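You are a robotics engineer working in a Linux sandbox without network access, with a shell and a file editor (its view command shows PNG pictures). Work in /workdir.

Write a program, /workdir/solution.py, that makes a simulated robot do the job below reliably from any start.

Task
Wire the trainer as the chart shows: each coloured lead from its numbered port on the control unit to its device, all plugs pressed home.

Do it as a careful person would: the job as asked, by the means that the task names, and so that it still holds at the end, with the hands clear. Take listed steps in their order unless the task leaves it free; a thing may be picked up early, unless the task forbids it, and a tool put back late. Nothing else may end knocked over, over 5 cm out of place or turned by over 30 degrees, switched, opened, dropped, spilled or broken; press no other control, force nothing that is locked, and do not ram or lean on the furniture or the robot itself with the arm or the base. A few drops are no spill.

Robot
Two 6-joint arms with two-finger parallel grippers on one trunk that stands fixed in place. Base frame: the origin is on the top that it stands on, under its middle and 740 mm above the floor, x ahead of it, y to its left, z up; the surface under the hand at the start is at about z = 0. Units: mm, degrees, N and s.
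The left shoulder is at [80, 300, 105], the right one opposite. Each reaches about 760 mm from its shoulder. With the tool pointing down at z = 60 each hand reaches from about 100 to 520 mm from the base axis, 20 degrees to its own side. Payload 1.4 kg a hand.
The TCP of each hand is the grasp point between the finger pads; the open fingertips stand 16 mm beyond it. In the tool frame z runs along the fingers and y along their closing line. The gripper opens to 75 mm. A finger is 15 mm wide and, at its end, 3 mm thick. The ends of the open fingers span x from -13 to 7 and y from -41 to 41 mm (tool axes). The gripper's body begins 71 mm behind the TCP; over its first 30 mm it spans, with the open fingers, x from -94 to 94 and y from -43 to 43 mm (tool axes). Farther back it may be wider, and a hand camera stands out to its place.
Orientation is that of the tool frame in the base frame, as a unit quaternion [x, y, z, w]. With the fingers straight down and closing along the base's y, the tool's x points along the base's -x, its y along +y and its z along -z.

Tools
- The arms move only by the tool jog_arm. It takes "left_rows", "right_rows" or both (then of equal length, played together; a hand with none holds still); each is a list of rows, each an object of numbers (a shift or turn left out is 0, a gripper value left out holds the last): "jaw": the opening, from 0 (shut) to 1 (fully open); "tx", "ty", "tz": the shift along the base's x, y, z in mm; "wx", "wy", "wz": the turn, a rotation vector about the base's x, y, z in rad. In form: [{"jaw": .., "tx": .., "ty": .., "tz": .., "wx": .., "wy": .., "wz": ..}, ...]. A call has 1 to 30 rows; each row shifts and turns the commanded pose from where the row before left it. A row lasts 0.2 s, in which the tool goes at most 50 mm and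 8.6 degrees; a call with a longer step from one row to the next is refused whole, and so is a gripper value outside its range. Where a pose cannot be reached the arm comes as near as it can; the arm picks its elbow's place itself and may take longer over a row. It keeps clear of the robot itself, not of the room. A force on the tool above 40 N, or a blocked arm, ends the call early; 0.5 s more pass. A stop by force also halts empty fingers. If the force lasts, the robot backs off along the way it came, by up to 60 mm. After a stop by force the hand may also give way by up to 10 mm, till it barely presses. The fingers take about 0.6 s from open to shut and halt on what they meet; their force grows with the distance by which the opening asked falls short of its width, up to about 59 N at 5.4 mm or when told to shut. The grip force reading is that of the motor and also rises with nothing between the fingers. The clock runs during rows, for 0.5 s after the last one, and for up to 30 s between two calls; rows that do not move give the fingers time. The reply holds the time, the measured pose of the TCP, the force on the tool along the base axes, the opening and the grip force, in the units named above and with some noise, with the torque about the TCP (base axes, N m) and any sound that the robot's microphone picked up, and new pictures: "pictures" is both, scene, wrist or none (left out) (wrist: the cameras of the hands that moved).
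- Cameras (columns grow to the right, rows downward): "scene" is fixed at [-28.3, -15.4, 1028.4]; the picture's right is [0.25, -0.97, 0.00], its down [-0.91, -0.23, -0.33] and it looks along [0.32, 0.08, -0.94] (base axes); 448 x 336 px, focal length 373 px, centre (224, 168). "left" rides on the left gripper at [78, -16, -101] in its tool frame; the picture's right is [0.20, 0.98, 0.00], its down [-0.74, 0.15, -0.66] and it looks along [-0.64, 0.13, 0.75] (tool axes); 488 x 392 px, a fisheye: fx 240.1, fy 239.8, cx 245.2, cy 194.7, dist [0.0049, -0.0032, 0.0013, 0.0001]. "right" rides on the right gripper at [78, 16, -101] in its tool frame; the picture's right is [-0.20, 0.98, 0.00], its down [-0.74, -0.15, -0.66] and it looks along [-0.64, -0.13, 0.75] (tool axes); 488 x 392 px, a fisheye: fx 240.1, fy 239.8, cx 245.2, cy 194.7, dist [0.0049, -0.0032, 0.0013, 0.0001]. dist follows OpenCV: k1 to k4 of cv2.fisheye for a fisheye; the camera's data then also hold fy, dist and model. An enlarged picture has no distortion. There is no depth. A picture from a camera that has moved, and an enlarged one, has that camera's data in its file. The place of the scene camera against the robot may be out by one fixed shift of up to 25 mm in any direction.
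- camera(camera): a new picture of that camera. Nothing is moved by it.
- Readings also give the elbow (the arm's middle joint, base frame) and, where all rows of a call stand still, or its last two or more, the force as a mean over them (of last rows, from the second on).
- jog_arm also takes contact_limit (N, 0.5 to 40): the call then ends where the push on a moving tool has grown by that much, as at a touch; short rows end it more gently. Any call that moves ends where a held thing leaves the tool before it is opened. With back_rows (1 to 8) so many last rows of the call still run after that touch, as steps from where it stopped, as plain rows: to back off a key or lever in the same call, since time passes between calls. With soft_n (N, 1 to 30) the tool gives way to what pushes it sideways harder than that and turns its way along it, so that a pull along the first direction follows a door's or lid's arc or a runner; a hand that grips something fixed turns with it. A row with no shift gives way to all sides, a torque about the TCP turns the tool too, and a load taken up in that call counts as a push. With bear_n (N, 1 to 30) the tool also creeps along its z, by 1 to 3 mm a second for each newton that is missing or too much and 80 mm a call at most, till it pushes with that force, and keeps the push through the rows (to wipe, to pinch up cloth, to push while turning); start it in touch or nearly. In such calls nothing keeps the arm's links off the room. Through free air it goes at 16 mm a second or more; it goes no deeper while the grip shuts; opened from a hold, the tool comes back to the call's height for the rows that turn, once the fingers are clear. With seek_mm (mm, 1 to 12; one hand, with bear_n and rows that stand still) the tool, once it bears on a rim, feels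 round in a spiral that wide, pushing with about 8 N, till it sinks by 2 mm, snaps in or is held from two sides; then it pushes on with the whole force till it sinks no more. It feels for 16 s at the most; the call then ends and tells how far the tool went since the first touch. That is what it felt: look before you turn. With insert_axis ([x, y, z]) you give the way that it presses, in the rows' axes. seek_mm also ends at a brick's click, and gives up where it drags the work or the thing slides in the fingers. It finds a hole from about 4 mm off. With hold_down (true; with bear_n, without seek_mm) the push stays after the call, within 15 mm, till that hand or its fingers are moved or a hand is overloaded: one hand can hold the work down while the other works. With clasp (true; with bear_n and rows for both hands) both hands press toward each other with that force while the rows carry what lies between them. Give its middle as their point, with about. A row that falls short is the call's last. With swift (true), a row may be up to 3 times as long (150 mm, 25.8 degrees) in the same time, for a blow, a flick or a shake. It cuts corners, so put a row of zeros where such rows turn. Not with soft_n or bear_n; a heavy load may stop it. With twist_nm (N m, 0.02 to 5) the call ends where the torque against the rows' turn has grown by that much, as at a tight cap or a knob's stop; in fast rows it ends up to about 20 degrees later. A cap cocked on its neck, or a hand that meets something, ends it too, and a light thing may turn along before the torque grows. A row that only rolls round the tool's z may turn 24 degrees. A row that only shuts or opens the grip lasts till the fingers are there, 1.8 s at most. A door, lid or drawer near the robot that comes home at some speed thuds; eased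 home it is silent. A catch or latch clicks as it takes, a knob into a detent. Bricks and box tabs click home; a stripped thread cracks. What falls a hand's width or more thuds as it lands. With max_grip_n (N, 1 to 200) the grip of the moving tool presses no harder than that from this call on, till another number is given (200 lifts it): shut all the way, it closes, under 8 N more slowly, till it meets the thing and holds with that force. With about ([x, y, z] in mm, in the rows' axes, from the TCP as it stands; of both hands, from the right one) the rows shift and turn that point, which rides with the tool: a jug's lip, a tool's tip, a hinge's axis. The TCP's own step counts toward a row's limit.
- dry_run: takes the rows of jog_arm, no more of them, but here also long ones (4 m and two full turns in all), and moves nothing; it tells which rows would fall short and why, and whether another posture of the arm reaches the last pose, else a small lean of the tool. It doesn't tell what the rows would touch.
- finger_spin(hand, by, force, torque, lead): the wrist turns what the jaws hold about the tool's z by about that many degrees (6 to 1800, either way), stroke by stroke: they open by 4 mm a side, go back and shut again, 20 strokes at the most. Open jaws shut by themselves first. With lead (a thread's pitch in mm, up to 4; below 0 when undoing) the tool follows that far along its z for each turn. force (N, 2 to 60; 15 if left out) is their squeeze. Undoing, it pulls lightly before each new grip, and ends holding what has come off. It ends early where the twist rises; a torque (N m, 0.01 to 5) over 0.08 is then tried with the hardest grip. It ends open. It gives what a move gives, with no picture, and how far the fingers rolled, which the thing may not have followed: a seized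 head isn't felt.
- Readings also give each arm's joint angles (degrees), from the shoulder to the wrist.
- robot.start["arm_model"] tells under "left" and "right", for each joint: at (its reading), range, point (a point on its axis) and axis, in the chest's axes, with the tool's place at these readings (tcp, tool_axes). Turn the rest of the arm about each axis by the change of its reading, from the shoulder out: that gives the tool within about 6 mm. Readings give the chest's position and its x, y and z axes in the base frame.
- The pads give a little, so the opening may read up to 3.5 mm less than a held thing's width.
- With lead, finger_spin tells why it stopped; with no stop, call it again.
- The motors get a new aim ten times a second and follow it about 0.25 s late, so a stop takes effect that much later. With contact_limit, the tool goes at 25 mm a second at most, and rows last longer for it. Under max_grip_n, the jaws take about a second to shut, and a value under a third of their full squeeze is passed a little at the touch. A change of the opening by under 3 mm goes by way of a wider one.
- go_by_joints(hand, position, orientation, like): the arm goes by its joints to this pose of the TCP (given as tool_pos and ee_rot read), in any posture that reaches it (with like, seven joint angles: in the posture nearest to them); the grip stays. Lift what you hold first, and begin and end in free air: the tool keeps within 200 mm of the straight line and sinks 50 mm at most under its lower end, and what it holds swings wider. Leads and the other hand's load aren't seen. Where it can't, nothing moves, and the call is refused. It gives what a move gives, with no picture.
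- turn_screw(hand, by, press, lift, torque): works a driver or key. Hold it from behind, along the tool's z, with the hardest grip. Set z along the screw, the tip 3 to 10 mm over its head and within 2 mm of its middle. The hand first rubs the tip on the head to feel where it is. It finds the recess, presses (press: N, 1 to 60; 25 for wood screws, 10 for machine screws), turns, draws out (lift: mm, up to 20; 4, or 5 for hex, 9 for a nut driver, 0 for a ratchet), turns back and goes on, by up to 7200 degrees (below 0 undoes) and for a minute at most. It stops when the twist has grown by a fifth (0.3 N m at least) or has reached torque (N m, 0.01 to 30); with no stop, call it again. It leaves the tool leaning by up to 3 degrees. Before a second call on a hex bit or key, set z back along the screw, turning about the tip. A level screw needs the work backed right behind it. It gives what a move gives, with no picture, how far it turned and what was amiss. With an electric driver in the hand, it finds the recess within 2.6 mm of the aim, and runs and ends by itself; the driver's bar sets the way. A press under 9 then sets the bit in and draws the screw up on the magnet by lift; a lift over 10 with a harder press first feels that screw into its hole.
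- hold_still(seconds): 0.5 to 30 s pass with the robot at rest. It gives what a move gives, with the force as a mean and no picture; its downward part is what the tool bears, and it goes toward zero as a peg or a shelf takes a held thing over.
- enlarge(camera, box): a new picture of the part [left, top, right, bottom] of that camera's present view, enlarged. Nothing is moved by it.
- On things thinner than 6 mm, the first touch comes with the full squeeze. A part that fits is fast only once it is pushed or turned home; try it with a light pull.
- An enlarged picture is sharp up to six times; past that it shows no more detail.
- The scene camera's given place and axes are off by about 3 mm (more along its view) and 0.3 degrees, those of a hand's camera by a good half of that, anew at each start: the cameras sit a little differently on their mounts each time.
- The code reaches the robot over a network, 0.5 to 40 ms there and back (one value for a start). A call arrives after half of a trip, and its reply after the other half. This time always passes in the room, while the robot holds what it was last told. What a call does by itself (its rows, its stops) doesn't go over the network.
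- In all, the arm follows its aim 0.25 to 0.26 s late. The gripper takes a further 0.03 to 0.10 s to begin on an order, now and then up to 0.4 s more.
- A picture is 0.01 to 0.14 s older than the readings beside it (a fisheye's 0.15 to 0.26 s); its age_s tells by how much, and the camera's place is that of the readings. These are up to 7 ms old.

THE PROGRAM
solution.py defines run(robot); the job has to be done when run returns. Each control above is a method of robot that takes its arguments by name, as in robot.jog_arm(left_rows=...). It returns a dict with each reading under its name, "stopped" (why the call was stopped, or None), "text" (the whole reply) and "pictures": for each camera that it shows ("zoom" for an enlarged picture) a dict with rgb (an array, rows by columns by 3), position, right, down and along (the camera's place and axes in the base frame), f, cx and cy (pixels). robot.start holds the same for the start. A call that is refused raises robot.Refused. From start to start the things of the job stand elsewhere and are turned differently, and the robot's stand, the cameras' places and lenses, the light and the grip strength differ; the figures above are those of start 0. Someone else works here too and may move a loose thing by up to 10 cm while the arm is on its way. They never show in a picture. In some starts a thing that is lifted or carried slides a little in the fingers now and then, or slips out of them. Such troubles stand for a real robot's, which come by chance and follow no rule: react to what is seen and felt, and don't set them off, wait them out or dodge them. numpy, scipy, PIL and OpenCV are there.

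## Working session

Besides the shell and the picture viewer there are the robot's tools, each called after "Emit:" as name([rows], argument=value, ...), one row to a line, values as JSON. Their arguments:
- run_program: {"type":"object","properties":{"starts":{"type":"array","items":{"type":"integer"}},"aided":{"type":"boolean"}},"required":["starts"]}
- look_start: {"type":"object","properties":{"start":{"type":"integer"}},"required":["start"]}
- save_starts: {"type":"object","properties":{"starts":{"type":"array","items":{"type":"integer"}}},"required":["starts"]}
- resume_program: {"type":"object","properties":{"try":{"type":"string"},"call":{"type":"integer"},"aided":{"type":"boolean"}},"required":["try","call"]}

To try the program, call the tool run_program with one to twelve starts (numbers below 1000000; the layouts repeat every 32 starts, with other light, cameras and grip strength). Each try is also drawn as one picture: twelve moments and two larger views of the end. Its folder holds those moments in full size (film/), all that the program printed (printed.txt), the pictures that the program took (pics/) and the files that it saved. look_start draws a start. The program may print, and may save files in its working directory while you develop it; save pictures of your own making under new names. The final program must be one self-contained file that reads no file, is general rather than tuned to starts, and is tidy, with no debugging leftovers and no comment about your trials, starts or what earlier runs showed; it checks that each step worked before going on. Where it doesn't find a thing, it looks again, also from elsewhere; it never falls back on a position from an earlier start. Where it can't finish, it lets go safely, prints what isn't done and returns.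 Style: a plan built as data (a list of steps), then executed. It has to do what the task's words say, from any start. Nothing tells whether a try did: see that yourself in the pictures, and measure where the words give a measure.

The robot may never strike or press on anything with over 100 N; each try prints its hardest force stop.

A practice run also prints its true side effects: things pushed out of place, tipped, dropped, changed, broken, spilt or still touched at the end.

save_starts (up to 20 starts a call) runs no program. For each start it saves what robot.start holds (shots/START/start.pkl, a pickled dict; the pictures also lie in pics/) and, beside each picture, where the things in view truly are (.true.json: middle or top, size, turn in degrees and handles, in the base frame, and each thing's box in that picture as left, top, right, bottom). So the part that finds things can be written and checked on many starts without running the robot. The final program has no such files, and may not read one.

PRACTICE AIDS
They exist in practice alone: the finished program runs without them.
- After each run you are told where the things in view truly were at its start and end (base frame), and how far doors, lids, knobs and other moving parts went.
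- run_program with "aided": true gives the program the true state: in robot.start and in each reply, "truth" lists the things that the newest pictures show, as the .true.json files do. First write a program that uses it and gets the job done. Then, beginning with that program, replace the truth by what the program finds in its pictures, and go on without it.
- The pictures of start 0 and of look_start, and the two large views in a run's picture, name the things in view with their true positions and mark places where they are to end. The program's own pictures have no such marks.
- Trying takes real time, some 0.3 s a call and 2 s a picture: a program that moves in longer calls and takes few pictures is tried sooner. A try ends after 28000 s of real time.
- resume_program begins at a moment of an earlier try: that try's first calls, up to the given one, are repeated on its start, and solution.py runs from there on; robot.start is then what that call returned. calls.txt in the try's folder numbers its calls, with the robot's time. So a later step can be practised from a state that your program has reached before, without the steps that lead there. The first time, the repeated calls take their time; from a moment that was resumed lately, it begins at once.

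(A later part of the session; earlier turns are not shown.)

```bash
cd /workdir; cat src/b_face.py src/d_plug.py src/e_hand.py
```

```text
# ---------------------------------------------------------------- the trainer's face

def face_labels():
    """Each label as middle y, middle z, half width and half height."""
    labels = {"unit": (0.0, SOCKET_Z + 47.9, 45.0, 7.0)}
    for name, y in SOCKET_Y.items():
        labels[name] = (y, SOCKET_Z + 22.9, 8.5, 8.5) if name.isdigit() else (y, SOCKET_Z + 25.9, 36.0, 7.0)
    return labels


def face_edges():
    """Points on the outlines of holes, rings and labels, with normals that point to the brighter side.

    BEAM has only the white COLOUR device beside it, so its ring has more points and its sides count too.
    """
    sides = list(itertools.product((-1, 1), range(13, 62, 3)))
    points = [(0, SOCKET_Y["BEAM"] + 39.3 * side, z) for side, z in sides]
    normals, wide = [(0, side, 0) for side, _ in sides], [True] * len(sides)
    for name, y in SOCKET_Y.items():
        circles = [(HOLE_R, 1, 12)]
        if name != "COLOUR":
            circles += [(RING_INNER_R, 1, 14), (RING_OUTER_R, -1, 24)]
        for radius, side, count in circles:
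            for angle in np.arange(0, count, 0.5 if name == "BEAM" else 1) * 2 * np.pi / count:
                way = np.array([0, np.cos(angle), np.sin(angle)])
                points.append((0, y, SOCKET_Z) + radius * way)
                normals.append(side * way)
                wide.append(radius != RING_INNER_R)
    for name, (y, z, width, height) in face_labels().items():
        if name == "COLOUR":
            continue
        for side in (-1, 1):
            across = np.linspace(-1, 1, 6 if name.isdigit() else 14) * (width - 1.5)
            upward = np.linspace(-1, 1, 6) * (height - 1.5)
            points += [(0, y + d, z + side * height) for d in across] + [(0, y + side * width, z + d) for d in upward]
            normals += [(0, 0, -side)] * len(across) + [(0, -side, 0)] * len(upward)
            wide += [True] * (len(across) + len(upward))
    return np.array(points, float), np.array(normals, float), np.array(wide)


def face_contrast(rgb, valid):
    """Fine brightness contrast and coarse yellow-blue contrast of a flattened picture."""
    def blurred(image, width):
        return cv2.GaussianBlur(image * valid, (0, 0), width) / (cv2.GaussianBlur(valid, (0, 0), width) + 1e-3)
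    level = np.log(rgb + 25)
    fine = blurred(level.mean(2), 0.7) - blurred(level.mean(2), 3)
    fine /= np.sqrt(blurred(fine ** 2, 5)) + 0.06
    tint = level[..., 0] - level[..., 2]
    return np.dstack([fine, np.clip(tint - np.median(tint), -0.8, 0.8) * 0.4]).astype(np.float32) * valid[..., None]


def face_grid(margin_y=0, margin_z=0):
    """Points 2 mm apart on the plane of the face."""
    y, z = np.meshgrid(np.arange(324 + margin_y, -325 - margin_y, -2.0), np.arange(94 + margin_z, 11 - margin_z, -2.0))
    return np.stack([0 * y, y, z], -1)


def face_pattern():
    """How the face looks from the front, and which points of face_grid belong to it."""
    _, y, z = np.moveaxis(face_grid(), -1, 0)
    rgb, solid = np.full(y.shape + (3,), 130, np.float32), np.zeros(y.shape, np.float32)
    paints = {"BEAM": (170, 130, 15), "COLOUR": (165, 165, 165), "MOTOR": (35, 35, 35), "VALVE": (25, 65, 120)}
    for middle, width, top, paint in [(0, 99, 92, (85, 88, 92))] + [(SOCKET_Y[n], 39, 71, p) for n, p in paints.items()]:
        box = (abs(y - middle) < width) & (z < top)
        rgb[box], solid[box] = paint, 1
    for middle, level, width, height in face_labels().values():
        rgb[(abs(y - middle) < width) & (abs(z - level) < height)] = 170
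        rgb[(abs(y - middle) < 0.65 * width - 2) & (abs(z - level) < 0.65 * height)] = 105
    for middle in SOCKET_Y.values():
        radius = np.hypot(y - middle, z - SOCKET_Z)
        rgb[(radius > RING_INNER_R) & (radius < RING_OUTER_R)] = 150
        rgb[radius < HOLE_R] = 40
    return face_contrast(rgb, solid), solid


FACE_POINTS, FACE_NORMALS, FACE_WIDE = face_edges()
FACE_PATTERN, FACE_SOLID = face_pattern()


def match_face(picture, hidden, guesses, margin_y, margin_z):
    """Slides the face's pattern over the picture from each guess; gives the camera poses, best first."""
    grid, rated = face_grid(margin_y, margin_z), []
    smooth = cv2.GaussianBlur(picture.rgb, (0, 0), 0.7)
    for guess in guesses:
        pixels = picture.project(carry(inverse(guess), grid))
        valid = picture.shows(pixels) * (1 - picture.sample(hidden, pixels))
        seen = face_contrast(picture.sample(smooth, pixels), valid.astype(np.float32))
        score = cv2.matchTemplate(seen, FACE_PATTERN, cv2.TM_CCORR)
        energy = cv2.matchTemplate((seen ** 2).sum(2), FACE_SOLID, cv2.TM_CCORR)
        score /= np.sqrt(np.abs(energy) + 100)
        row, column = np.unravel_index(score.argmax(), score.shape)
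        rated.append((score.max(), shifted(guess, [0, 2 * column - margin_y, 2 * row - margin_z])))
    return [camera for _, camera in sorted(rated, key=lambda entry: -entry[0])]


def fit_face(pictures, hidden, expected, covariance, camera, reaches):
    """Fits the camera's pose, from `camera` on, to the face's edges in pictures taken from one place.

    Returns the pose, its covariance, how many edge points agree with it, and their share of those in view.
    """
    for reach in reaches:
        chosen = FACE_WIDE | (reach < 1.6)
        points, normals = FACE_POINTS[chosen], FACE_NORMALS[chosen]
        local = carry(inverse(camera), points)
        ways = normals @ camera[:3, :3], np.cross(normals, [1, 0, 0]) @ camera[:3, :3]
        unseen = pictures[0].sample(hidden, pictures[0].project(local)[None])[0] < 0.01
        matches, in_view = [], 0
        for picture in sorted(pictures, key=lambda p: -p.focal[0]):
            pixels, across, scale, found = find_edges(picture, picture.grey, local, *ways, reach, 1.5)
            shown = unseen & picture.shows(picture.project(local), 6) & (scale > 0.25)
            unseen, in_view, use = unseen & ~shown, in_view + shown.sum(), shown & found
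            noise = np.hypot(0.3, 0.35 * max(reach - 0.6, 0) * scale)
            matches.append((picture, points[use], pixels[use], across[use] / noise[use, None]))

        def misfit(step):
            back = inverse(shifted(expected, step))
            return np.concatenate([((picture.project(carry(back, model)) - pixels) * across).sum(1)
                                   for picture, model, pixels, across in matches])
        step, rest, left = robust_fit(misfit, covariance, step_between(expected, camera), 0.3, 3)
        camera = shifted(expected, step)
    agreeing = int((abs(rest) < 2).sum())
    return camera, left, agreeing, agreeing / max(1, in_view)


# ---------------------------------------------------------------- plugs

HUES = {"red": 2.0, "yellow": 47.0, "green": 135.0, "blue": 218.0}
BODY_HALF, BODY_LENGTH, BODY_ROUND = 7.5, 30.0, 3.0
PIN_LENGTH, BOOT_LENGTH = 10.0, 11.0


def body_points():
    """The surface of a plug's body. A plug's frame lies in the body's middle, with x along the pin."""
    ways = np.unique(unit(np.array(list(itertools.product((0, 0.5, 1), repeat=3))[1:])).round(6), axis=0)
    corner = np.array([BODY_LENGTH / 2, BODY_HALF, BODY_HALF]) + BODY_ROUND * (ways - 1)
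    return np.vstack([corner * signs for signs in itertools.product((-1, 1), repeat=3)])


def round_points(*rings):
    """The surface of a round part of a plug, from pairs of x and radius."""
    angles = np.arange(24) * np.pi / 12
    return np.vstack([np.c_[np.full(24, x), radius * np.cos(angles), radius * np.sin(angles)] for x, radius in rings])


BODY = body_points()
BOOT = round_points((-BODY_LENGTH / 2, 4.3), (-BODY_LENGTH / 2 - BOOT_LENGTH, 2.9))


def likeness(picture, colour):
    """How much of a lead's colour each pixel has, whatever its shade: from 0 to 1."""
    hue, _, value = cv2.split(cv2.cvtColor(picture.rgb, cv2.COLOR_RGB2HSV))
    chroma = value - picture.rgb.min(2)
    off = abs(wrapped(hue - HUES[colour]))
    share = np.clip((chroma / (value + 25) - 0.08) / 0.27, 0, 1) * np.clip((30 - off) / 12, 0, 1)
    return cv2.GaussianBlur(share, (0, 0), 0.6)


def cover(shape, points):
    """A mask of the points' convex hull."""
    mask = np.zeros(shape, np.float32)
    cv2.fillConvexPoly(mask, cv2.convexHull(np.clip(16 * points, -2e5, 2e5).astype(np.int32)), 1, shift=4)
    return mask


def outline(pose, surface, spacing=1.0):
    """Points of a convex part's outline as a camera sees it in `pose`, with inward normals and tangents."""
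    seen = carry(pose, surface)
    order = cv2.convexHull((1000 * seen[:, :2] / seen[:, 2:]).astype(np.float32), returnPoints=False)[:, 0]
    corners = surface[np.r_[order, order[0]]]
    sight = unit(corners - inverse(pose)[:3, 3])
    run = np.r_[0, np.cumsum(np.linalg.norm(np.cross(np.diff(corners, axis=0), sight[1:]), axis=1) + 1e-6)]
    stops = np.arange(0, run[-1], spacing)
    side = np.searchsorted(run, stops, "right") - 1
    tangents = np.diff(corners, axis=0)[side]
    points = corners[side] + tangents * ((stops - run[side]) / np.diff(run)[side])[:, None]
    normals = unit(np.cross(tangents, sight[side]))
    normals *= np.sign(((surface.mean(0) - points) * normals).sum(1))[:, None]
    return points, normals, np.cross(sight[side], normals)


def lying_plugs(picture, camera, colour, around=(-200, 0), span=(260, 680)):
    """The plugs of one colour that lie on the table, each as its rating (about 1 if clearly seen) and pose."""
    x, y = np.meshgrid(*[middle + np.arange(-half, half) for middle, half in zip(around, span)])
    pixels = picture.project(carry(inverse(camera), np.stack([x, y, 0 * x + BODY_HALF], -1)))
    valid = (picture.shows(pixels) * (x < 4)).astype(np.float32)
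    tint = picture.sample(likeness(picture, colour), pixels) * valid
    value = picture.sample(picture.rgb.max(2), pixels)
    dark = np.clip(2.2 - 3.2 * value / np.median(value[valid > 0]), 0, 1) * valid * (1 - tint)
    left, found, window = tint.copy(), [], (80, 80)
    for _ in range(5):
        _, thickest, _, (column, row) = cv2.minMaxLoc(cv2.GaussianBlur(left, (0, 0), 5)[50:-50, 50:-50])
        if thickest < 0.5:
            break
        near = np.s_[row:row + 100, column:column + 100]
        middle = np.array([x[0, column + 50], y[row + 50, 0]])

        def shadow(pose, surface):
            rays = carry(pose, surface) - camera[:3, 3]
            return cover(window, camera[:2, 3] + rays[:, :2] * (BODY_HALF - camera[2, 3]) / rays[:, 2:] - middle + 40)
        rated = []
        for yaw in range(-180, 180, 10):
            pose = placed(*middle, BODY_HALF, yaw)
            body, boot = shadow(pose, BODY), shadow(pose, BOOT)
            if (camera[:2, 3] - middle) @ pose[:2, 0] > 0:
                boot *= 1 - body
            body *= 1 - boot
            rim = cv2.dilate(body, np.ones((7, 7))) - body
            score = cv2.matchTemplate(left[near], body / body.sum() - 0.7 * rim / rim.sum(), cv2.TM_CCORR)
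            score += 0.3 * cv2.matchTemplate(dark[near], boot / (boot.sum() + 8), cv2.TM_CCORR)
            _, best, _, at = cv2.minMaxLoc(score)
            rated.append((best, at, shifted(pose, np.subtract(at, 10)), body))
        best, at, pose, body = max(rated, key=lambda entry: entry[0])
        left[near][at[1]:at[1] + 80, at[0]:at[0] + 80] *= 1 - cv2.dilate(body, np.ones((5, 5)))
        left[row + 46:row + 55, column + 46:column + 55] = 0
        found.append((best, pose))
    return found


def tail_shows(picture, colour, pose):
    """How clearly a black boot and then the cable show behind a plug that has this pose before the camera."""
    def pixels(xs, ys, z):
        return picture.project(carry(pose, np.stack(np.meshgrid(xs, ys, [z]), -1)[:, :, 0]))
    value = picture.rgb.max(2)
    boot = picture.sample(value, pixels(np.arange(-24, -18), [-1, 0, 1], 1)) < 0.5 * np.median(value)
    cable = picture.sample(likeness(picture, colour), pixels(np.arange(-36, -28), np.arange(-6, 7), -1))
    return (boot.mean() + cable.max(0).mean()) / 2


def plug_edges(pose, held):
    """The outlines of a plug's body and boot that a camera sees when the plug has this pose before it."""
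    body, boot = outline(pose, BODY, 0.7), outline(pose, BOOT, 0.7)
    eye = inverse(pose)[:3, 3]
    rays = body[0][:, None] + unit(eye - body[0])[:, None] * np.arange(1, 40)[:, None]
    behind = (rays[..., 0] < -BODY_LENGTH / 2) & (rays[..., 0] > -45)
    clear = ~(behind & (np.linalg.norm(rays[..., 1:], axis=2) < 4.6)).any(1)
    if held:
        clear &= (body[0][:, 0] < -11.5) | (abs(body[0][:, 1]) < 4.6)
    rays = boot[0][:, None] + unit(eye - boot[0])[:, None] * np.arange(1, 40)[:, None]
    bare = ~(abs(rays) < (BODY_LENGTH / 2, BODY_HALF, BODY_HALF)).all(2).any(1) & (boot[0][:, 0] > -25)
    return [np.vstack([a[clear], b[bare]]) for a, b in zip(body, boot)]


def fit_outlines(picture, image, edges, expected, spread, reaches, start=None):
    """Fits a thing's pose before the camera to its `edges`. `spread` is the doubt in the thing's own axes.

    Returns the pose and the share of its outlines that agree with it.
    """
    covariance = np.diag(np.r_[spread[:3], np.radians(spread[3:])] ** 2)
    step = np.zeros(6) if start is None else step_between(np.eye(4), inverse(expected) @ start)
    for reach in reaches:
        pose = expected @ shifted(np.eye(4), step)
        points, normals, tangents = edges(pose)
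        pixels, across, scale, found = find_edges(picture, image, carry(pose, points), normals @ pose[:3, :3].T,
                                                  tangents @ pose[:3, :3].T, reach, 0.8)
        across = across / np.hypot(0.4, (0.08 + 0.3 * (reach - 0.4)) * scale)[:, None]

        def misfit(trial):
            model = picture.project(carry(expected @ shifted(np.eye(4), trial), points[found]))
            return ((model - pixels[found]) * across[found]).sum(1)
        step, rest, _ = robust_fit(misfit, covariance, step, 0.3, 3)
    return expected @ shifted(np.eye(4), step), (abs(rest) < 2).sum() / len(points)


def fit_plug(picture, expected, spread, held, start=None, reaches=(2.5, 1.8, 1.2, 0.8, 0.5, 0.4)):
    image = cv2.GaussianBlur(picture.rgb - 0.6 * picture.rgb.mean(2, keepdims=True), (0, 0), 1.0)
    return fit_outlines(picture, image, lambda pose: plug_edges(pose, held), expected, spread, reaches, start)


# ---------------------------------------------------------------- the hands

FINGER_SECTIONS = [((7, -11), 5, 19), ((10, -28), 9, -14), ((10, -48), 28, -54), ((10, -48), 28, -75)]
FINGER_END = np.array([(5.5, 0.1, 16), (-5.3, 0.1, 16), (5.5, 3, 16), (-5.3, 2.5, 16),
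                       (5.5, 0.1, 0), (-19.8, 0.1, 0), (5.5, 5.9, 0), (-19.8, 4.5, 0)])


class Hand(Arm):
    """An arm that keeps track of where its tool truly is in the trainer frame.

    A Kalman filter holds the trainer's pose in the base frame, each joint's offset and its sag under load.
    """

    def __init__(self, robot, side):
        super().__init__(robot, side)
        self.lens = Picture(robot.start["pictures"][side])
        self.trainer = None
        self.errors = np.zeros(18)
        self.doubt = np.diag(np.r_[[20.0] * 3, np.radians([0.7, 0.7, 3] + [2] * 6 + [1.5] * 6)] ** 2)
        self.seen_at = self.joints

    def offsets(self, joints, errors):
        pose, slope = self.forward(joints)
        weight = carry(pose, [-40, 0, -130]) - pose[:3, 3]
        load = (slope[2] + np.cross(slope[3:].T, weight)[:, 2]) / [400, 400, 300, 100, 100, 100]
        return errors[6:12] + errors[12:] * load

    def tool(self, joints=None, errors=None):
        joints, errors = self.joints if joints is None else joints, self.errors if errors is None else errors
        return inverse(shifted(self.trainer, errors[:6])) @ self.forward(joints + self.offsets(joints, errors))[0]

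    def joints_for(self, tool):
        """The joint readings at which the tool truly has this pose, and by how many mm they miss it."""
        joints, miss = self.solve(shifted(self.trainer, self.errors[:6]) @ tool, self.joints)
        return joints - self.offsets(joints - self.offsets(joints, self.errors), self.errors), miss

    def obstacles(self):
        """The corners of convex things that stand before the camera, in the tool's frame."""
        fingers = [[(x, side * (self.opening / 2 + y), z) for xs, thick, z in FINGER_SECTIONS[k:k + 2]
                    for x in xs for y in (-1.2, thick)] for side in (-1, 1) for k in range(3)]
        return fingers + [list(itertools.product((8, -90), (-48, 48), (-60, -130)))]

    def hidden(self):
        """A mask of what these obstacles hide."""
        mask = np.zeros(self.lens.grey.shape, np.float32)
        for corners in map(np.array, self.obstacles()):
            pixels = self.lens.project(carry(inverse(self.mount), (corners[:, None] + corners).reshape(-1, 3) / 2))
            cv2.fillConvexPoly(mask, cv2.convexHull(pixels.astype(np.int32)), 1)
        return mask

    def enlarge(self, middle, half, balance):
        left, top = np.clip(np.round(middle - half), 0, self.lens.size - 2 * half).astype(int).tolist()
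        reply = self.robot.enlarge(camera=self.side, box=[left, top, left + 2 * half, top + 2 * half])
        return Picture(reply["pictures"]["zoom"], balance)

    def shoot(self):
        self.note(self.robot.jog_arm(**{self.side + "_rows": [{"tx": 0.0}]}, pictures="wrist"))
        return Picture(self.reply["pictures"][self.side])

    def centre_camera(self):
        """Corrects the camera's place on the gripper by where it sees the fingertips against the table."""
        def edges(pose):
            fingers = [outline(pose, (FINGER_END + (0, self.opening / 2, 0)) * (1, side, 1), 0.5) for side in (-1, 1)]
            points, normals, tangents = map(np.vstack, zip(*fingers))
            return [part[points[:, 2] > 5] for part in (points, normals, tangents)]
        whole = self.shoot()
        picture = self.enlarge(whole.project(carry(inverse(self.mount), (0, 0, 12))), 42, whole.balance)
        dark = -cv2.GaussianBlur(np.minimum(picture.rgb.max(2), 120), (0, 0), 1.0)
        fits = [fit_outlines(picture, dark, edges, inverse(self.mount), [2, 2, 2, 0.3, 0.3, 0.3],
                             (5, 4, 2.5, 1.5, 1, 0.7), inverse(self.mount) @ placed(y=y)) for y in (-3, 0, 3)]
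        seen, share = max(fits, key=lambda fit: fit[1])
        if share > 0.7:
            self.mount = inverse(seen)
        return share > 0.7

    def find_trainer(self):
        whole = self.shoot()
        hidden = self.hidden()
        guesses = [placed(0, 0, SOCKET_Z, roll=roll) @ inverse(placed(x, 0, SOCKET_Z, yaw)) @ whole.reading
                   for x in range(380, 580, 20) for yaw in range(-12, 13, 4) for roll in (-4.5, -1.5, 1.5, 4.5)]
        loose = np.diag(np.r_[[20.0] * 3, np.radians([4] * 3)] ** 2)
        fits = [fit_face([whole], hidden, camera, loose, camera, (5, 4, 3, 2, 1.2, 0.7))
                for camera in match_face(whole, hidden, guesses, 200, 50)[:5]]
        camera, _, agreeing, share = max(fits, key=lambda fit: fit[2])
        if agreeing < 120 or share < 0.5:
            return False
        trainer = whole.reading @ inverse(camera)
        self.trainer = placed(trainer[0, 3], trainer[1, 3], 0, yaw_of(trainer))
        return self.look(start=camera)

    def look(self, start=None, focus=None):
        """Takes pictures and corrects the filter by them.

        They are enlarged round `focus`, a point of the tool's frame, and where most of the trainer's face shows.
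        """
        whole = self.shoot()
        hidden, expected = self.hidden(), self.tool() @ self.mount
        back = inverse(expected if start is None else start)
        pixels = whole.project(carry(back, FACE_POINTS))
        pixels = pixels[whole.shows(pixels) & (whole.sample(hidden, pixels[None])[0] == 0)]
        pixels = pixels[abs(pixels[:, 0] - whole.centre[0]) < 200]
        self.pictures = [whole]
        if focus is not None:
            self.pictures.append(self.enlarge(whole.project(carry(inverse(self.mount), focus)), 42, whole.balance))
        while len(self.pictures) < 3 and len(pixels) > 8:
            near = abs(pixels[:, None] - pixels).max(2) < 66
            group = near[near.sum(1).argmax()]
            self.pictures.append(self.enlarge((pixels[group].min(0) + pixels[group].max(0)) / 2, 70, whole.balance))
            pixels = pixels[~group]

        moved = np.minimum(abs(self.joints - self.seen_at), 0.3)
        self.doubt[6:12, 6:12] += np.diag(np.radians(0.08) ** 2 + np.radians(0.4) ** 2 * moved / 0.3)
        self.seen_at = self.joints
        slope = np.stack([step_between(expected, self.tool(errors=self.errors + d) @ self.mount) / 1e-4
                          for d in np.eye(len(self.errors)) * 1e-4], 1)
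        covariance = slope @ self.doubt @ slope.T
        fit = fit_face(self.pictures, hidden, expected, covariance, expected if start is None else start,
                       (4, 3, 2, 1.2, 0.7, 0.6))
        if fit[3] < 0.55:
            guesses = [shifted(expected, [x, 0, 0, roll, 0, yaw]) for x in (-10, 0, 10)
                       for roll in (-0.03, 0, 0.03) for yaw in (-0.03, 0, 0.03)]
            fit = max([fit] + [fit_face(self.pictures, hidden, expected, covariance, camera, (4, 3, 2, 1.2, 0.7, 0.6))
                               for camera in match_face(whole, hidden, guesses, 30, 24)[:2]], key=lambda f: f[2])
        camera, left, agreeing, share = fit
        if agreeing < 16 or share < 0.5:
            return False
        gain = self.doubt @ slope.T @ np.linalg.inv(covariance)
        for _ in range(2):
            self.errors = self.errors + gain @ step_between(self.tool() @ self.mount, camera)
        self.doubt -= gain @ (covariance - left) @ gain.T
        return True

    def go(self, *tools, stride=25.0, opening=None):
        """Moves through these poses of the tool, ending within a few mm of the last."""
        aims = [self.joints_for(tool)[0] for tool in tools]
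        if len(aims) > 1 and not self.glide(aims[:-1], stride, 0, opening):
            return False
        return self.steer(aims[-1], stride, opening)

    def settle(self, tool, tolerance):
        """Adds to the aim what the joints still lack for this pose of the tool."""
        for _ in range(2):
            if np.linalg.norm(self.tool()[:3, 3] - tool[:3, 3]) > tolerance:
                self.glide([self.aim + self.joints_for(tool)[0] - self.joints], 6.0)
```

```bash
cd /workdir; cat src/f_work.py
```

```text
# ---------------------------------------------------------------- handling plugs

TIP = np.array([BODY_LENGTH / 2 + PIN_LENGTH, 0, 0])
HOME_DEPTH, LEAST_DEPTH, SEATED_DEPTH = 9.6, 8.6, 7.5
WORK_OPENING, HOVER = 28.0, 36.0
CARRY_Z, REACH_ACROSS = 150.0, 150.0
PLUG_BOX = list(itertools.product((-26, 15.5), (-8.5, 8.5), (-8.5, 8.5)))
JOINT_MARGINS = np.radians([(5, 5), (5, 5), (30, 5), (5, 5), (5, 5), (5, 5)])
TRAINER_BOXES = [(-8, 335, 10), (0, 100, 92), (0, 322, 71), (10, 322, 118), (100, 335, 400)]
GRIPPER_EDGES = np.array([(x, side * (WORK_OPENING / 2 + 3 + 0.3 * (16 - z)), z) for z in range(16, -72, -3)
                          for x in (0.98 * z - 21, 6) for side in (-1, 0, 1)]
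                         + list(itertools.product((-94, 100), (-43, 43), (-71, -101))))

Hold = collections.namedtuple("Hold", "along tilt yaw")
HOLDS = [Hold(along, tilt, yaw) for along in (0, -42) for tilt, yaw in ((35, 0), (0, 0), (35, 180), (0, 180))]
WORK_HOLD = HOLDS[0]


class Trouble(Exception):
    """A step has not worked. The message tells what was seen or felt."""


def grip(hold):
    """The tool's pose in the frame of the plug whose body or cable it holds."""
    ahead, height = (6, 9) if hold.along else (13, 13.5)
    return placed(hold.along, yaw=hold.yaw) @ tool_pose(-ahead * hold.tilt / WORK_HOLD.tilt, 0, height, 0, hold.tilt)


def in_socket(socket, depth=HOME_DEPTH):
    """The pose of a plug whose pin is this deep in a socket."""
    return placed(depth - TIP[0], SOCKET_Y[socket], SOCKET_Z)


def raised(pose, height):
    return shifted(pose, [0, 0, height])


def upright(plug):
    """A lying plug's pose as the fingers take it: square to the table, and following its slope as far as they can."""
    pitch = np.clip(-np.degrees(np.arcsin(plug[2, 0])), -6, 30)
    return placed(*plug[:2, 3], max(plug[2, 3], BODY_HALF), yaw_of(plug), pitch)


def behind(x):
    """Where a plug that lies at x, or is to end there, is raised or lowered."""
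    return np.clip(x - 55, -215, -130)


def carry_height(way):
    return np.minimum(CARRY_Z, 50 + way)


def apart(a, b):
    return np.linalg.norm(a[:2, 3] - b[:2, 3])


def room_for(tool):
    """How far the gripper stays from the trainer in this pose."""
    x, y, z = carry(tool, GRIPPER_EDGES).T
    return min(np.max([front - x, abs(y) - half, z - top], 0).min() for front, half, top in TRAINER_BOXES)


class Worker(Hand):
    """A hand that finds, takes, lays down and plugs in plugs. `held` is a held plug's pose in the tool's frame."""

    def __init__(self, robot, side, depths):
        self.held = self.hold = None
        self.depths = depths
        super().__init__(robot, side)

    def obstacles(self):
        plugs = [inverse(self.tool()) @ in_socket(socket) for socket in self.depths]
        plugs += [] if self.held is None else [self.held]
        return super().obstacles() + [carry(plug, PLUG_BOX) for plug in plugs if (inverse(self.mount) @ plug)[2, 3] > 30]

    def can_reach(self, tool):
        joints, miss = self.joints_for(tool)
        pose = self.forward(joints)[0]
        return (miss < 1 and (np.c_[joints - self.limits[:, 0], self.limits[:, 1] - joints] > JOINT_MARGINS).all()
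                and (self.sign * carry(pose, [(0, 0, 0), (0, 0, -186)])[:, 1] > -REACH_ACROSS).all()
                and not self.off_foot(pose, 4).any())

    @functools.lru_cache(maxsize=None)
    def can_take(self, x, y, yaw, hold=WORK_HOLD):
        tool = placed(x, y, BODY_HALF, yaw) @ grip(hold)
        return room_for(tool) > 2 and self.can_reach(tool)

    @functools.lru_cache(maxsize=None)
    def can_plug_in(self, socket):
        return self.can_reach(in_socket(socket, HOME_DEPTH + 10) @ grip(WORK_HOLD))

    def view_from(self, viewpoint):
        """Goes to a pose of the base frame that is given for the left hand and mirrored for the right."""
        x, y, z, yaw, tilt = viewpoint
        joints = self.solve(tool_pose(x, self.sign * y, z, self.sign * yaw, tilt))[0]
        if abs(self.opening - WORK_OPENING) > 4:
            self.set_jaws(WORK_OPENING)
        if abs(joints - self.aim).max() > 1e-3:
            self.swing(joints)

    def move(self, *tools, **options):
        if not self.go(*tools, **options):
            raise Trouble(f"the {self.side} arm was stopped: {self.reply['stopped'] or 'out of reach'}")

    def bring(self, *plugs, **options):
        """Moves the held plug through these poses."""
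        self.move(*[plug @ inverse(self.held) for plug in plugs], **options)

    def set_jaws(self, opening):
        self.play([{"jaw": opening / FULL_OPENING}, {"tx": 0.0}])

    def camera(self):
        return self.tool() @ self.mount

    def close_up(self, pose, along=0):
        """An enlarged picture of the place of a plug, and of its cable as far as `along`."""
        point = carry(inverse(self.camera()) @ pose, (along / 2, 0, 0))
        half = int(np.clip((35 - along / 2) * self.lens.focal[0] / np.linalg.norm(point), 42, 100))
        return self.enlarge(self.lens.project(point), half, self.pictures[0].balance)

    def make_out(self, picture, colour, guess):
        """The plug that lies near `guess` in an enlarged picture: its pose, and how well it is seen."""
        camera = self.camera()
        found = [pose for rating, pose in lying_plugs(picture, camera, colour, guess[:2, 3], (80, 80)) if rating > 0.55]
        if not found:
            return guess, 0
        lying = min(found, key=lambda pose: apart(pose, guess))
        seen, share = fit_plug(picture, inverse(camera) @ lying, [3, 3, 1, 1, 1, 6], False)
        if share < 0.85 or tail_shows(picture, colour, seen) < 0.7:
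            sight = lying[:3, 3] - camera[:3, 3]
            starts = [shifted(lying, sight * height / sight[2]) @ placed(yaw=yaw, pitch=pitch)
                      for height, pitch in ((0, 0), (5, 0), (9, 30)) for yaw in (0, 180)]
            fits = [fit_plug(picture, inverse(camera) @ start, [4, 4, 3, 12, 10, 8], False) for start in starts + [guess]]
            seen, share = max([(seen, share + 0.06)] + fits,
                              key=lambda fit: fit[1] + 0.25 * tail_shows(picture, colour, fit[0]))
        return camera @ seen, share

    def depth_in(self, socket, colour):
        """How deep a plug of this colour is seen to sit in a socket: minus infinity if it is not there."""
        picture, back = self.close_up(in_socket(socket)), inverse(self.camera())
        fits = [fit_plug(picture, back @ in_socket(socket, depth), [2, 0.7, 0.7, 4, 3, 3], False)
                for depth in (HOME_DEPTH, 6, 2)]
        seen, share = max(fits, key=lambda fit: fit[1])
        body = cover(picture.grey.shape, picture.project(carry(seen, BODY))) > 0
        if share > 0.45 and likeness(picture, colour)[body].mean() > 0.4:
            return carry(self.camera() @ seen, TIP)[0]
        return -np.inf

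    def others_in_the_way(self, picture, colour, plug, hold):
        """Whether another lead lies where the fingers would close on it or round it."""
        foreign = np.max([likeness(picture, other) for other in HUES if other != colour], 0) > 0.5
        heights = (-5.5,) if hold.along else (-5.5, BODY_HALF + 2)
        back = inverse(self.camera()) @ plug @ placed(hold.along, yaw=hold.yaw)
        for z in heights:
            corners = list(itertools.product((-12, 3), (-13, 13) if z < 0 else (-9, 9), (z,)))
            zone = cover(foreign.shape, picture.project(carry(back, corners))) > 0
            if zone.any() and foreign[zone].mean() > 0.04:
                return True
        return False

    def see_held(self):
        """Measures how the plug sits in the fingers, and gives its pose."""
        if self.opening < 10:
            self.held = None
            raise Trouble("the plug is no longer in the fingers")
        self.look(focus=self.held[:3, 3])
        picture, expected, spread = self.pictures[1], inverse(self.mount) @ self.held, [3, 1, 3, 1.5, 6, 1.5]
        seen, share = fit_plug(picture, expected, spread, True, reaches=(0.9, 0.7, 0.5, 0.4))
        if share < 0.8:
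            fits = [fit_plug(picture, expected @ placed(x, 0, z), spread, True) for x in (-5, 0, 5) for z in (-3, 0, 3)]
            seen, share = max([(seen, share + 0.05)] + fits, key=lambda fit: fit[1])
        if share < 0.55:
            raise Trouble("the plug cannot be made out in the fingers")
        self.held = self.mount @ seen
        return self.tool() @ self.held

    def get_over(self, colour, plug, hold):
        """Hovers over a lying plug. Gives its pose as seen from there, and whether another lead is in the way."""
        for _ in range(3):
            self.move(raised(upright(plug) @ grip(hold), HOVER), stride=35.0)
            self.look()
            picture = self.close_up(plug, hold.along)
            plug, share = self.make_out(picture, colour, plug)
            if share < 0.4:
                raise Trouble(f"the {colour} plug is not where it was seen")
            tool = upright(plug) @ grip(hold)
            if room_for(tool) < 0 or self.joints_for(tool)[1] > 1:
                break
            miss = step_between(self.tool(), tool)
            if np.linalg.norm(miss[:2]) < 11 and abs(miss[5]) < np.radians(10):
                return upright(plug), self.others_in_the_way(picture, colour, upright(plug), hold)
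        raise Trouble(f"the hand does not get over the {colour} plug")

    def grasp(self, plug, hold):
        self.move(raised(plug @ grip(hold), 20), plug @ grip(hold), stride=10.0)
        self.settle(plug @ grip(hold), 2.5)
        self.set_jaws(0)
        reached = inverse(self.tool()) @ plug
        self.held, self.hold = frame(inverse(grip(hold))[:3, :3], reached[:3, 3] * (1, 0, 1)), hold
        least, most = (1, 7) if hold.along else (12.5, 15.3)
        if not least < self.opening < most:
            width = self.opening
            self.let_go()
            raise Trouble(f"the fingers shut on {width:.1f} mm, which is not the lead alone")

    def lift(self):
        """Draws the held plug backward, out from under whatever lies on its front."""
        plug = self.tool() @ self.held
        away = shifted(plug, [min(0, -25 * plug[0, 0]), -25 * plug[1, 0], 30])
        self.bring(raised(plug, 6), away, stride=14.0)
        if not self.hold.along:
            self.see_held()

    def carry_to(self, target):
        """Lifts the lead over the others and lowers it behind the target, so that it is drawn and not swept."""
        start = self.tool() @ self.held
        top = carry_height(apart(start, target))
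        tops = [placed(x, pose[1, 3], top, yaw_of(pose))
                for x, pose in ((behind(start[0, 3] + 45), start), (behind(target[0, 3]), target))]
        for a, b in itertools.pairwise([start, *tops, raised(tops[1], min(0, 70 - top)), target]):
            step = step_between(a, b)
            count = int(np.linalg.norm(step[:3]) / 95) + 1
            for part in range(1, count + 1):
                self.bring(shifted(a, step * part / count), stride=32.0)
                if np.linalg.norm(step_between(self.tool(), self.tool(self.aim))[:3]) > 28:
                    raise Trouble("the lead is caught and holds the hand back")
                if self.opening < (0.7 if self.hold.along else 10):
                    self.held = None
                    raise Trouble("the lead has slipped out of the fingers")

    def let_go(self):
        self.glide([self.joints], 12.0, 0)
        self.set_jaws(WORK_OPENING)
        self.held = None
        self.go(raised(self.tool() @ placed(z=-12), 8), raised(self.tool() @ placed(z=-30), 25), stride=14.0)

    def lay(self, spot):
        self.carry_to(raised(spot @ placed(-15), 22))
        self.look()
        self.bring(spot, stride=10.0)
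        self.let_go()

    def leaning(self, joints, force):
        """The aim at which the arm, held at these joint angles, pushes the plug ahead with this force."""
        pose, slope = self.forward(joints)
        plug = pose @ self.held
        push = force * plug[:3, 0]
        return joints + slope.T @ np.r_[push, np.cross(carry(plug, TIP) - pose[:3, 3], push)] / STIFFNESS

    def tip_at(self, socket):
        """How deep the held plug's tip is in a socket, and how far off its middle."""
        tip = carry(self.see_held(), TIP) - (0, SOCKET_Y[socket], SOCKET_Z)
        return tip[0], np.linalg.norm(tip[1:])

    def start_pin(self, socket):
        """Carries the held plug to a socket and sets its pin into the mouth."""
        self.carry_to(in_socket(socket, -28))
        self.see_held()
        for _ in range(10):
            if room_for(in_socket(socket) @ inverse(self.held)) < 0.5:
                raise Trouble("the plug sits too far back in the fingers")
            self.bring(in_socket(socket, -14), stride=10.0)
            self.bring(in_socket(socket, -2), stride=6.0)
            if self.tip_at(socket)[1] > 1.9:
                continue
            joints = self.joints_for(in_socket(socket, 3) @ inverse(self.held))[0]
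            self.glide([self.led(joints, self.joints)], 3.0, 1)
            self.glide([self.leaning(self.aim, 4)], 6.0, 2)
            depth, off = self.tip_at(socket)
            if depth > 1.0 and off < 1.3:
                return
        raise Trouble(f"the pin does not find socket {socket}")

    def press_home(self, socket):
        for force in (22, 27, 32):
            plug = self.tool() @ self.held
            joints = self.joints_for(plug @ placed(HOME_DEPTH - carry(plug, TIP)[0]) @ inverse(self.held))[0]
            self.glide([self.leaning(joints, force)] * 4 + [joints], 35.0, 1)
            depth, off = self.tip_at(socket)
            if depth > LEAST_DEPTH and off < 2:
                return self.let_go()
            if depth < 1 or off > 2:
                break
        raise Trouble(f"the plug does not go home in socket {socket}")
```

```bash
cd /workdir; cat src/g_plan.py
```

```text
# ---------------------------------------------------------------- planning

# The two ends of a lead follow each other, the left one first, so `end ^ 1` is the other end.
ENDS = [(colour, socket) for colour, *sockets in CHART for socket in sorted(sockets, key=SOCKET_Y.get, reverse=True)]
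HOME_PLACES = np.array([(HOME_DEPTH - TIP[0], SOCKET_Y[socket], 0) for _, socket in ENDS])
SPOTS = np.array([(x, y, 0.0) for x in range(-175, -60, 35) for y in range(-300, 301, 30)])
CABLE_LENGTH, DRAG_FROM, TAUT_AT = 380.0, 240.0, 300.0
SEEN_BLUR, FORESEEN_BLUR = 3.0, 8.0

# A place is x, y and heading of a plug. A cable is a list of x, y and blur in mm.
# `under[a, b]` tells that lead a may pass under lead b, if they touch.
Lead = collections.namedtuple("Lead", "places loose cable homes")
Layout = collections.namedtuple("Layout", "places loose cables under")
Step = collections.namedtuple("Step", "action hand end hold target outcome")
Draft = collections.namedtuple("Draft", "score paid layout steps")


def leads_of(layout):
    return [Lead(layout.places[2 * k:2 * k + 2], layout.loose[2 * k:2 * k + 2], cable, HOME_PLACES[2 * k:2 * k + 2])
            for k, cable in enumerate(layout.cables)]


def backward(places):
    """The ways in which the cables leave plugs at these places."""
    return -np.stack([np.cos(np.radians(places[..., 2])), np.sin(np.radians(places[..., 2]))], -1)


def cable_course(a, b):
    """Where cables are expected to lie between plugs at the places a and b."""
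    ways = backward(a), backward(b)
    boots = [end[:, :2] + 26 * way for end, way in zip((a, b), ways)]
    gap = np.linalg.norm(boots[1] - boots[0], axis=1, keepdims=True)
    slack = 0.6 * np.sqrt(np.maximum(CABLE_LENGTH ** 2 - gap ** 2, 0))
    inward = 0.36 * np.clip((gap - 90) / 150, 0, 1) * (boots[1] - boots[0])
    inward[:, 1] += 0.8 * np.maximum(100 - abs(a[:, 1] - b[:, 1]), 0)
    t = np.linspace(0, 1, 24)[:, None, None]
    curve = ((1 - t) ** 3 * boots[0] + 3 * (1 - t) ** 2 * t * (boots[0] + slack * ways[0] + inward)
             + 3 * (1 - t) * t ** 2 * (boots[1] + slack * ways[1] - inward) + t ** 3 * boots[1])
    points = np.concatenate([a[None, :, :2], curve, b[None, :, :2]]).swapaxes(0, 1)
    return np.dstack([points, np.full(points.shape[:2], FORESEEN_BLUR)])


def offsets_to(points, others):
    """The x and y offsets from each point to each of the others."""
    return [others[..., None, :, k] - points[..., k, None] for k in (0, 1)]


def nearness(points, others, reach, blur):
    """Rises from 0 to 1 as each point comes within reach of one of the others."""
    x, y = offsets_to(points, others)
    return expit((reach - np.sqrt((x * x + y * y).min(-1, initial=1e6))) / blur)


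def touching(lead, other):
    """Whether the cable of one lead touches that of another, of which there may be many outcomes."""
    blur = lead.cable[:, 2].max(initial=0) + other.cable[..., 2].max(initial=0)
    gaps = cdist(lead.cable[:, :2], other.cable[..., :2].reshape(-1, 2)).min(0, initial=99)
    return gaps.reshape(other.cable.shape[:-1]).min(-1, initial=99) < 1.4 * blur


def hindrance(places, other, covers, along=0):
    """The cost of taking plugs beside another lead. If that covers their cables close behind them, it also snags."""
    pinch, blur = places[..., :2] - along * backward(places), other.cable[..., 2].max(initial=SEEN_BLUR)
    boots = other.places[..., :2] + np.where(other.loose, 12, 35)[..., None] * backward(other.places)
    by_plugs = 3 * nearness(pinch, np.concatenate([other.places[..., :2], boots], -2), 25, blur)
    by_cable = np.where(covers | (along != 0), 3, 1) * nearness(pinch, other.cable, 16, blur)
    return np.maximum(by_plugs, by_cable) + covers * nearness(places[..., :2] + 38 * backward(places), other.cable, 16, blur)


def hindered(layout, end, places, along=0):
    covers = layout.under[end // 2] & ~layout.under[:, end // 2]
    return sum(hindrance(places, other, covers[k], along) for k, other in enumerate(leads_of(layout)) if k != end // 2)


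def flanks(places, lead):
    """Whether each place lies within a lead's loop, and else on which side of it: left is 1 and right is -1."""
    (x, y), (plug_x, plug_y) = offsets_to(places, lead.cable), offsets_to(places, lead.places)
    left, right = [((abs(x) < 12) & (side * y > 0)).any(-1) | ((plug_x < 12) & (side * plug_y > 0)).any(-1)
                   for side in (1, -1)]
    return left & right, 1 * right - left


def tangling(lower, upper, goals):
    """Whether carrying the two plugs of a covered lead to these goals crosses the upper lead, and what it costs.

    It drags the upper lead along, and hooks round it if only one of the two plugs lies within its loop.
    """
    (inside, side), (goal_inside, goal_side) = flanks(lower.places, upper), flanks(goals, upper)
    crosses = (inside != goal_inside) | (side * goal_side < 0)
    hooks, movable = inside[..., :1] != inside[..., 1:], upper.loose.any(-1, keepdims=True)
    return crosses, np.where(crosses, 2 + 3 * hooks + 1.5 * movable, 0.3 + 0.3 * movable)


def clash(lead, other, covered):
    """About what another lead, as it lies now, adds to the cost of wiring this one."""
    if not lead.loose.any():
        return 0
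    covered, movable = np.asarray(covered)[..., None], other.loose.any(-1, keepdims=True)
    taking = hindrance(lead.places, other, covered) * np.where(movable, 0.6, 1)
    carrying = covered * tangling(lead, other, lead.homes)[1]
    return (taking * lead.loose).sum(-1) + (carrying * lead.loose).max(-1)


def coming_clash(lead, index):
    """About what it costs if the lead with this index is wired while this one lies as it does."""
    return 2.5 * np.tanh(clash(lead, WIRED[index], touching(WIRED[index], lead)) / 2.5)


def strain(left, right):
    """The cost of having a lead's plugs so far apart that one is dragged, or so close that the lead curls."""
    spread = np.linalg.norm(left[..., :2] - right[..., :2], axis=-1)
    return (np.maximum(spread - DRAG_FROM, 0) / 130) ** 2 + (np.maximum(65 - left[..., 1] + right[..., 1], 0) / 30) ** 2


WIRED = leads_of(Layout(HOME_PLACES, np.zeros(len(ENDS), bool), cable_course(HOME_PLACES[::2], HOME_PLACES[1::2]), None))
ORDERS = np.array([np.greater.outer(ranks, ranks) for ranks in itertools.permutations(range(len(CHART)))])


class Planner:
    """A beam search for the order of moves that wires all leads without burying or tangling one."""

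    def __init__(self, hands, layout, setbacks, detours):
        self.hands, self.layout, self.setbacks, self.detours = hands, layout, setbacks, detours
        self.spots = {hand: np.array([hand.can_take(*spot) for spot in SPOTS.tolist()]) for hand in hands}

    @staticmethod
    def stretch(hand, y):
        """A small cost for reaching across to the other arm's side."""
        return np.maximum(-(y + hand.trainer[1, 3]) * hand.sign, 0) / 600

    @staticmethod
    def surely_takes(hand, x, y, yaw):
        """Whether a hand can take a plug that is expected about there."""
        return all(hand.can_take(round(x / 35) * 35 - 10, round(y / 30) * 30, round(yaw / 20) * 20 + off) for off in (-20, 20))

    def moves_needed(self, end, places):
        """About how many moves take a plug from each of these places to its socket."""
        takers = [[hand for hand in self.hands if self.surely_takes(hand, *place)] for place in places.tolist()]
        return np.array([1 if any(hand.can_plug_in(ENDS[end][1]) for hand in hands) else 2 if hands else 3 for hands in takers])

    def price(self, layout, end, hand, hold):
        """The cost of taking a plug with this hand and hold: infinite if it cannot."""
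        x, y, yaw = place = layout.places[end]
        if (place == self.layout.places[end]).all():
            able = hand.can_take(round(x), round(y), round(yaw), hold)
        else:
            able = hold == WORK_HOLD and self.surely_takes(hand, x, y, yaw)
        if not able:
            return np.inf
        unmoved = np.linalg.norm(place[:2] - self.layout.places[end, :2]) < 40
        return (1 + 0.6 * (hold != WORK_HOLD) + self.stretch(hand, y) + unmoved * self.setbacks[end, hand.side, hold.along]
                + hindered(layout, end, place[None], hold.along)[0])

    def choices(self, layout, end):
        """The ways to move a plug: a hold and targets, with the best hand and its price for each target.

        Holds other than the working one only lay the plug nearby, to turn it or to free it.
        """
        place, targets = layout.places[end], np.vstack([SPOTS, HOME_PLACES[end]])
        prices = [self.price(layout, end, hand, WORK_HOLD) for hand in self.hands]
        totals = np.array([np.where(np.r_[self.spots[hand], hand.can_plug_in(ENDS[end][1])],
                                    price + self.stretch(hand, targets[:, 1]), np.inf)
                           for hand, price in zip(self.hands, prices)])
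        able = totals.min(0) < np.inf
        if able.any():
            yield WORK_HOLD, targets[able], totals.argmin(0)[able], totals.min(0)[able]
        for hold, (index, hand) in itertools.product(HOLDS[1:] if min(prices) > 2.5 else [], enumerate(self.hands)):
            price = self.price(layout, end, hand, hold)
            if price < min(prices):
                near = SPOTS[np.linalg.norm(SPOTS[:, :2] - place[:2], axis=1) < 130, :2].tolist()
                targets = [(*spot, heading) for heading in ((-100, 100) if hold.yaw else (0,)) for spot in near
                           if abs(wrapped(heading + hold.yaw) - wrapped(place[2] + hold.yaw)) < 150
                           and hand.can_take(*spot, heading, hold)]
                if targets:
                    yield hold, np.array(targets, float), [index] * len(targets), price

    def outcomes(self, layout, end, targets):
        """For each target of a plug: how its lead then lies, and what the move costs apart from other leads."""
        lead, mate = leads_of(layout)[end // 2], layout.places[end ^ 1]
        places = np.repeat(lead.places[None], len(targets), 0)
        places[:, end % 2] = targets
        way, home = np.linalg.norm(targets[:, :2] - layout.places[end, :2], axis=1), (targets == HOME_PLACES[end]).all(1)
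        idle = (way < 45) & (abs(targets[:, 2] - layout.places[end, 2]) < 35)
        detours = self.detours[end] * (layout.loose == self.layout.loose).all()
        cost = strain(places[:, 0], places[:, 1]) + way / 3000 + 0.3 * (targets[:, 0] < -150) + 2 * idle * ~home
        span = np.linalg.norm(mate[:2] - np.c_[behind(targets[:, 0]), targets[:, 1]], axis=1)
        if layout.loose[end ^ 1]:
            excess = span - DRAG_FROM - 0.9 * (CARRY_Z - carry_height(way))
            drag = unit(np.c_[np.full(len(targets), -230), targets[:, 1]] - mate[:2]) * np.maximum(excess, 0)[:, None]
            turned = np.clip(excess / 60 + 0.8, 0, 1) * (45 * np.sign(mate[1] - targets[:, 1]) - mate[2])
            places[:, 1 - end % 2] += np.c_[drag, turned]
            track = mate[:2] + drag[:, None] * np.array([0.4, 0.7, 1.0, 1.3])[:, None]
            plugs = layout.places[layout.loose & (np.arange(len(ENDS)) // 2 != end // 2)]
            cost += (excess > 10) * nearness(track, plugs, 35, FORESEEN_BLUR).max(1)
        else:
            cost = np.where(home, 0, cost + 9 * (span > TAUT_AT))
        loose = lead.loose & ~np.outer(home, np.arange(2) == end % 2)
        return Lead(places, loose, cable_course(places[:, 0], places[:, 1]), lead.homes), cost + 0.4 * detours * ~home

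    def outlook(self, index, lead):
        """About what is left to pay for a lead by itself, for each of its outcomes."""
        places, loose = lead.places.reshape(-1, 2, 3), lead.loose.reshape(-1, 2)
        moves = sum(self.moves_needed(2 * index + k, places[:, k]) * loose[:, k] for k in (0, 1) if loose[:, k].any())
        first = np.minimum(strain(lead.homes[0], places[:, 1]), strain(places[:, 0], lead.homes[1]))
        return moves + np.minimum(first, 1.3) * loose.all(1)

    def grow(self, draft):
        """The most promising drafts that are one move longer."""
        layout, leads = draft.layout, leads_of(draft.layout)
        covered = layout.under & [[touching(a, b) for b in leads] for a in leads]
        left = np.array([[self.outlook(a, lead)[0] if a == b else clash(lead, other, covered[a, b])
                          for b, other in enumerate(leads)] for a, lead in enumerate(leads)])
        coming = np.array([[coming_clash(lead, b) if a != b and other.loose.any() else 0.0
                            for b, other in enumerate(leads)] for a, lead in enumerate(leads)])
        for end in np.flatnonzero(layout.loose):
            mine = end // 2
            others = [index for index in range(len(leads)) if index != mine]
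            for hold, targets, hands, prices in self.choices(layout, end):
                lead, costs = self.outcomes(layout, end, targets)
                under, later = (np.repeat(table[None], len(targets), 0) for table in (layout.under, coming))
                later[~lead.loose.any(1), :, mine] = 0
                ahead = self.outlook(mine, lead) + left[np.ix_(others, others)].sum()
                for other in others:
                    crosses, cost = (part[:, end % 2] for part in tangling(leads[mine], leads[other], targets[:, None]))
                    costs += covered[mine, other] * cost
                    under[:, mine, other] = covered[mine, other] & ~crosses
                    under[:, other, mine] |= ~under[:, mine, other]
                    touches = touching(leads[other], lead)
                    ahead += clash(lead, leads[other], touches & under[:, mine, other])
                    ahead += clash(leads[other], lead, touches & under[:, other, mine])
                    later[:, mine, other] = coming_clash(lead, other) if leads[other].loose.any() else 0
                ahead += np.tensordot(later, ORDERS, [(1, 2), (1, 2)]).min(1)
                costs += draft.paid + prices
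                for k in {*(costs + ahead).argsort()[:2], len(targets) - 1}:
                    after = Layout(layout.places.copy(), layout.loose.copy(), list(layout.cables), under[k])
                    after.places[2 * mine:2 * mine + 2], after.loose[end] = lead.places[k], lead.loose[k, end % 2]
                    after.cables[mine] = lead.cable[k]
                    step = Step("lay down" if after.loose[end] else "plug in", self.hands[hands[k]], end, hold, targets[k], after)
                    yield Draft(costs[k] + ahead[k], costs[k], after, draft.steps + [step])

    @staticmethod
    def best_of(drafts, count):
        """The best drafts that differ from each other, with no more than three that took the same plugs in turn."""
        chosen, kinds = {}, collections.Counter()
        for draft in sorted(drafts, key=lambda draft: draft.score):
            key = np.round(draft.layout.places[:, :2] / 50).astype(int).tobytes()
            kind = draft.layout.loose.tobytes(), draft.steps[-1].action == "lay down" and draft.steps[-1].end
            if key not in chosen and kinds[kind] < 3 and len(chosen) < count:
                chosen[key] = draft
                kinds[kind] += 1
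        return list(chosen.values())

    def plan(self, width=12):
        """Each round plugs in one more plug, after up to three moves that only lay plugs elsewhere."""
        beam = [Draft(0.0, 0.0, self.layout, [])]
        while True:
            drafts, further = beam, []
            for _ in range(4):
                grown = [longer for draft in drafts for longer in self.grow(draft)]
                further = self.best_of(further + [d for d in grown if d.steps[-1].action == "plug in"], width)
                limit = further[0].score + 2.5 if further else np.inf
                drafts = self.best_of([d for d in grown if d.steps[-1].action == "lay down" and d.score < limit], width)
            if not further:
                self.cost = beam[0].score
                return beam[0].steps
            beam = further
```

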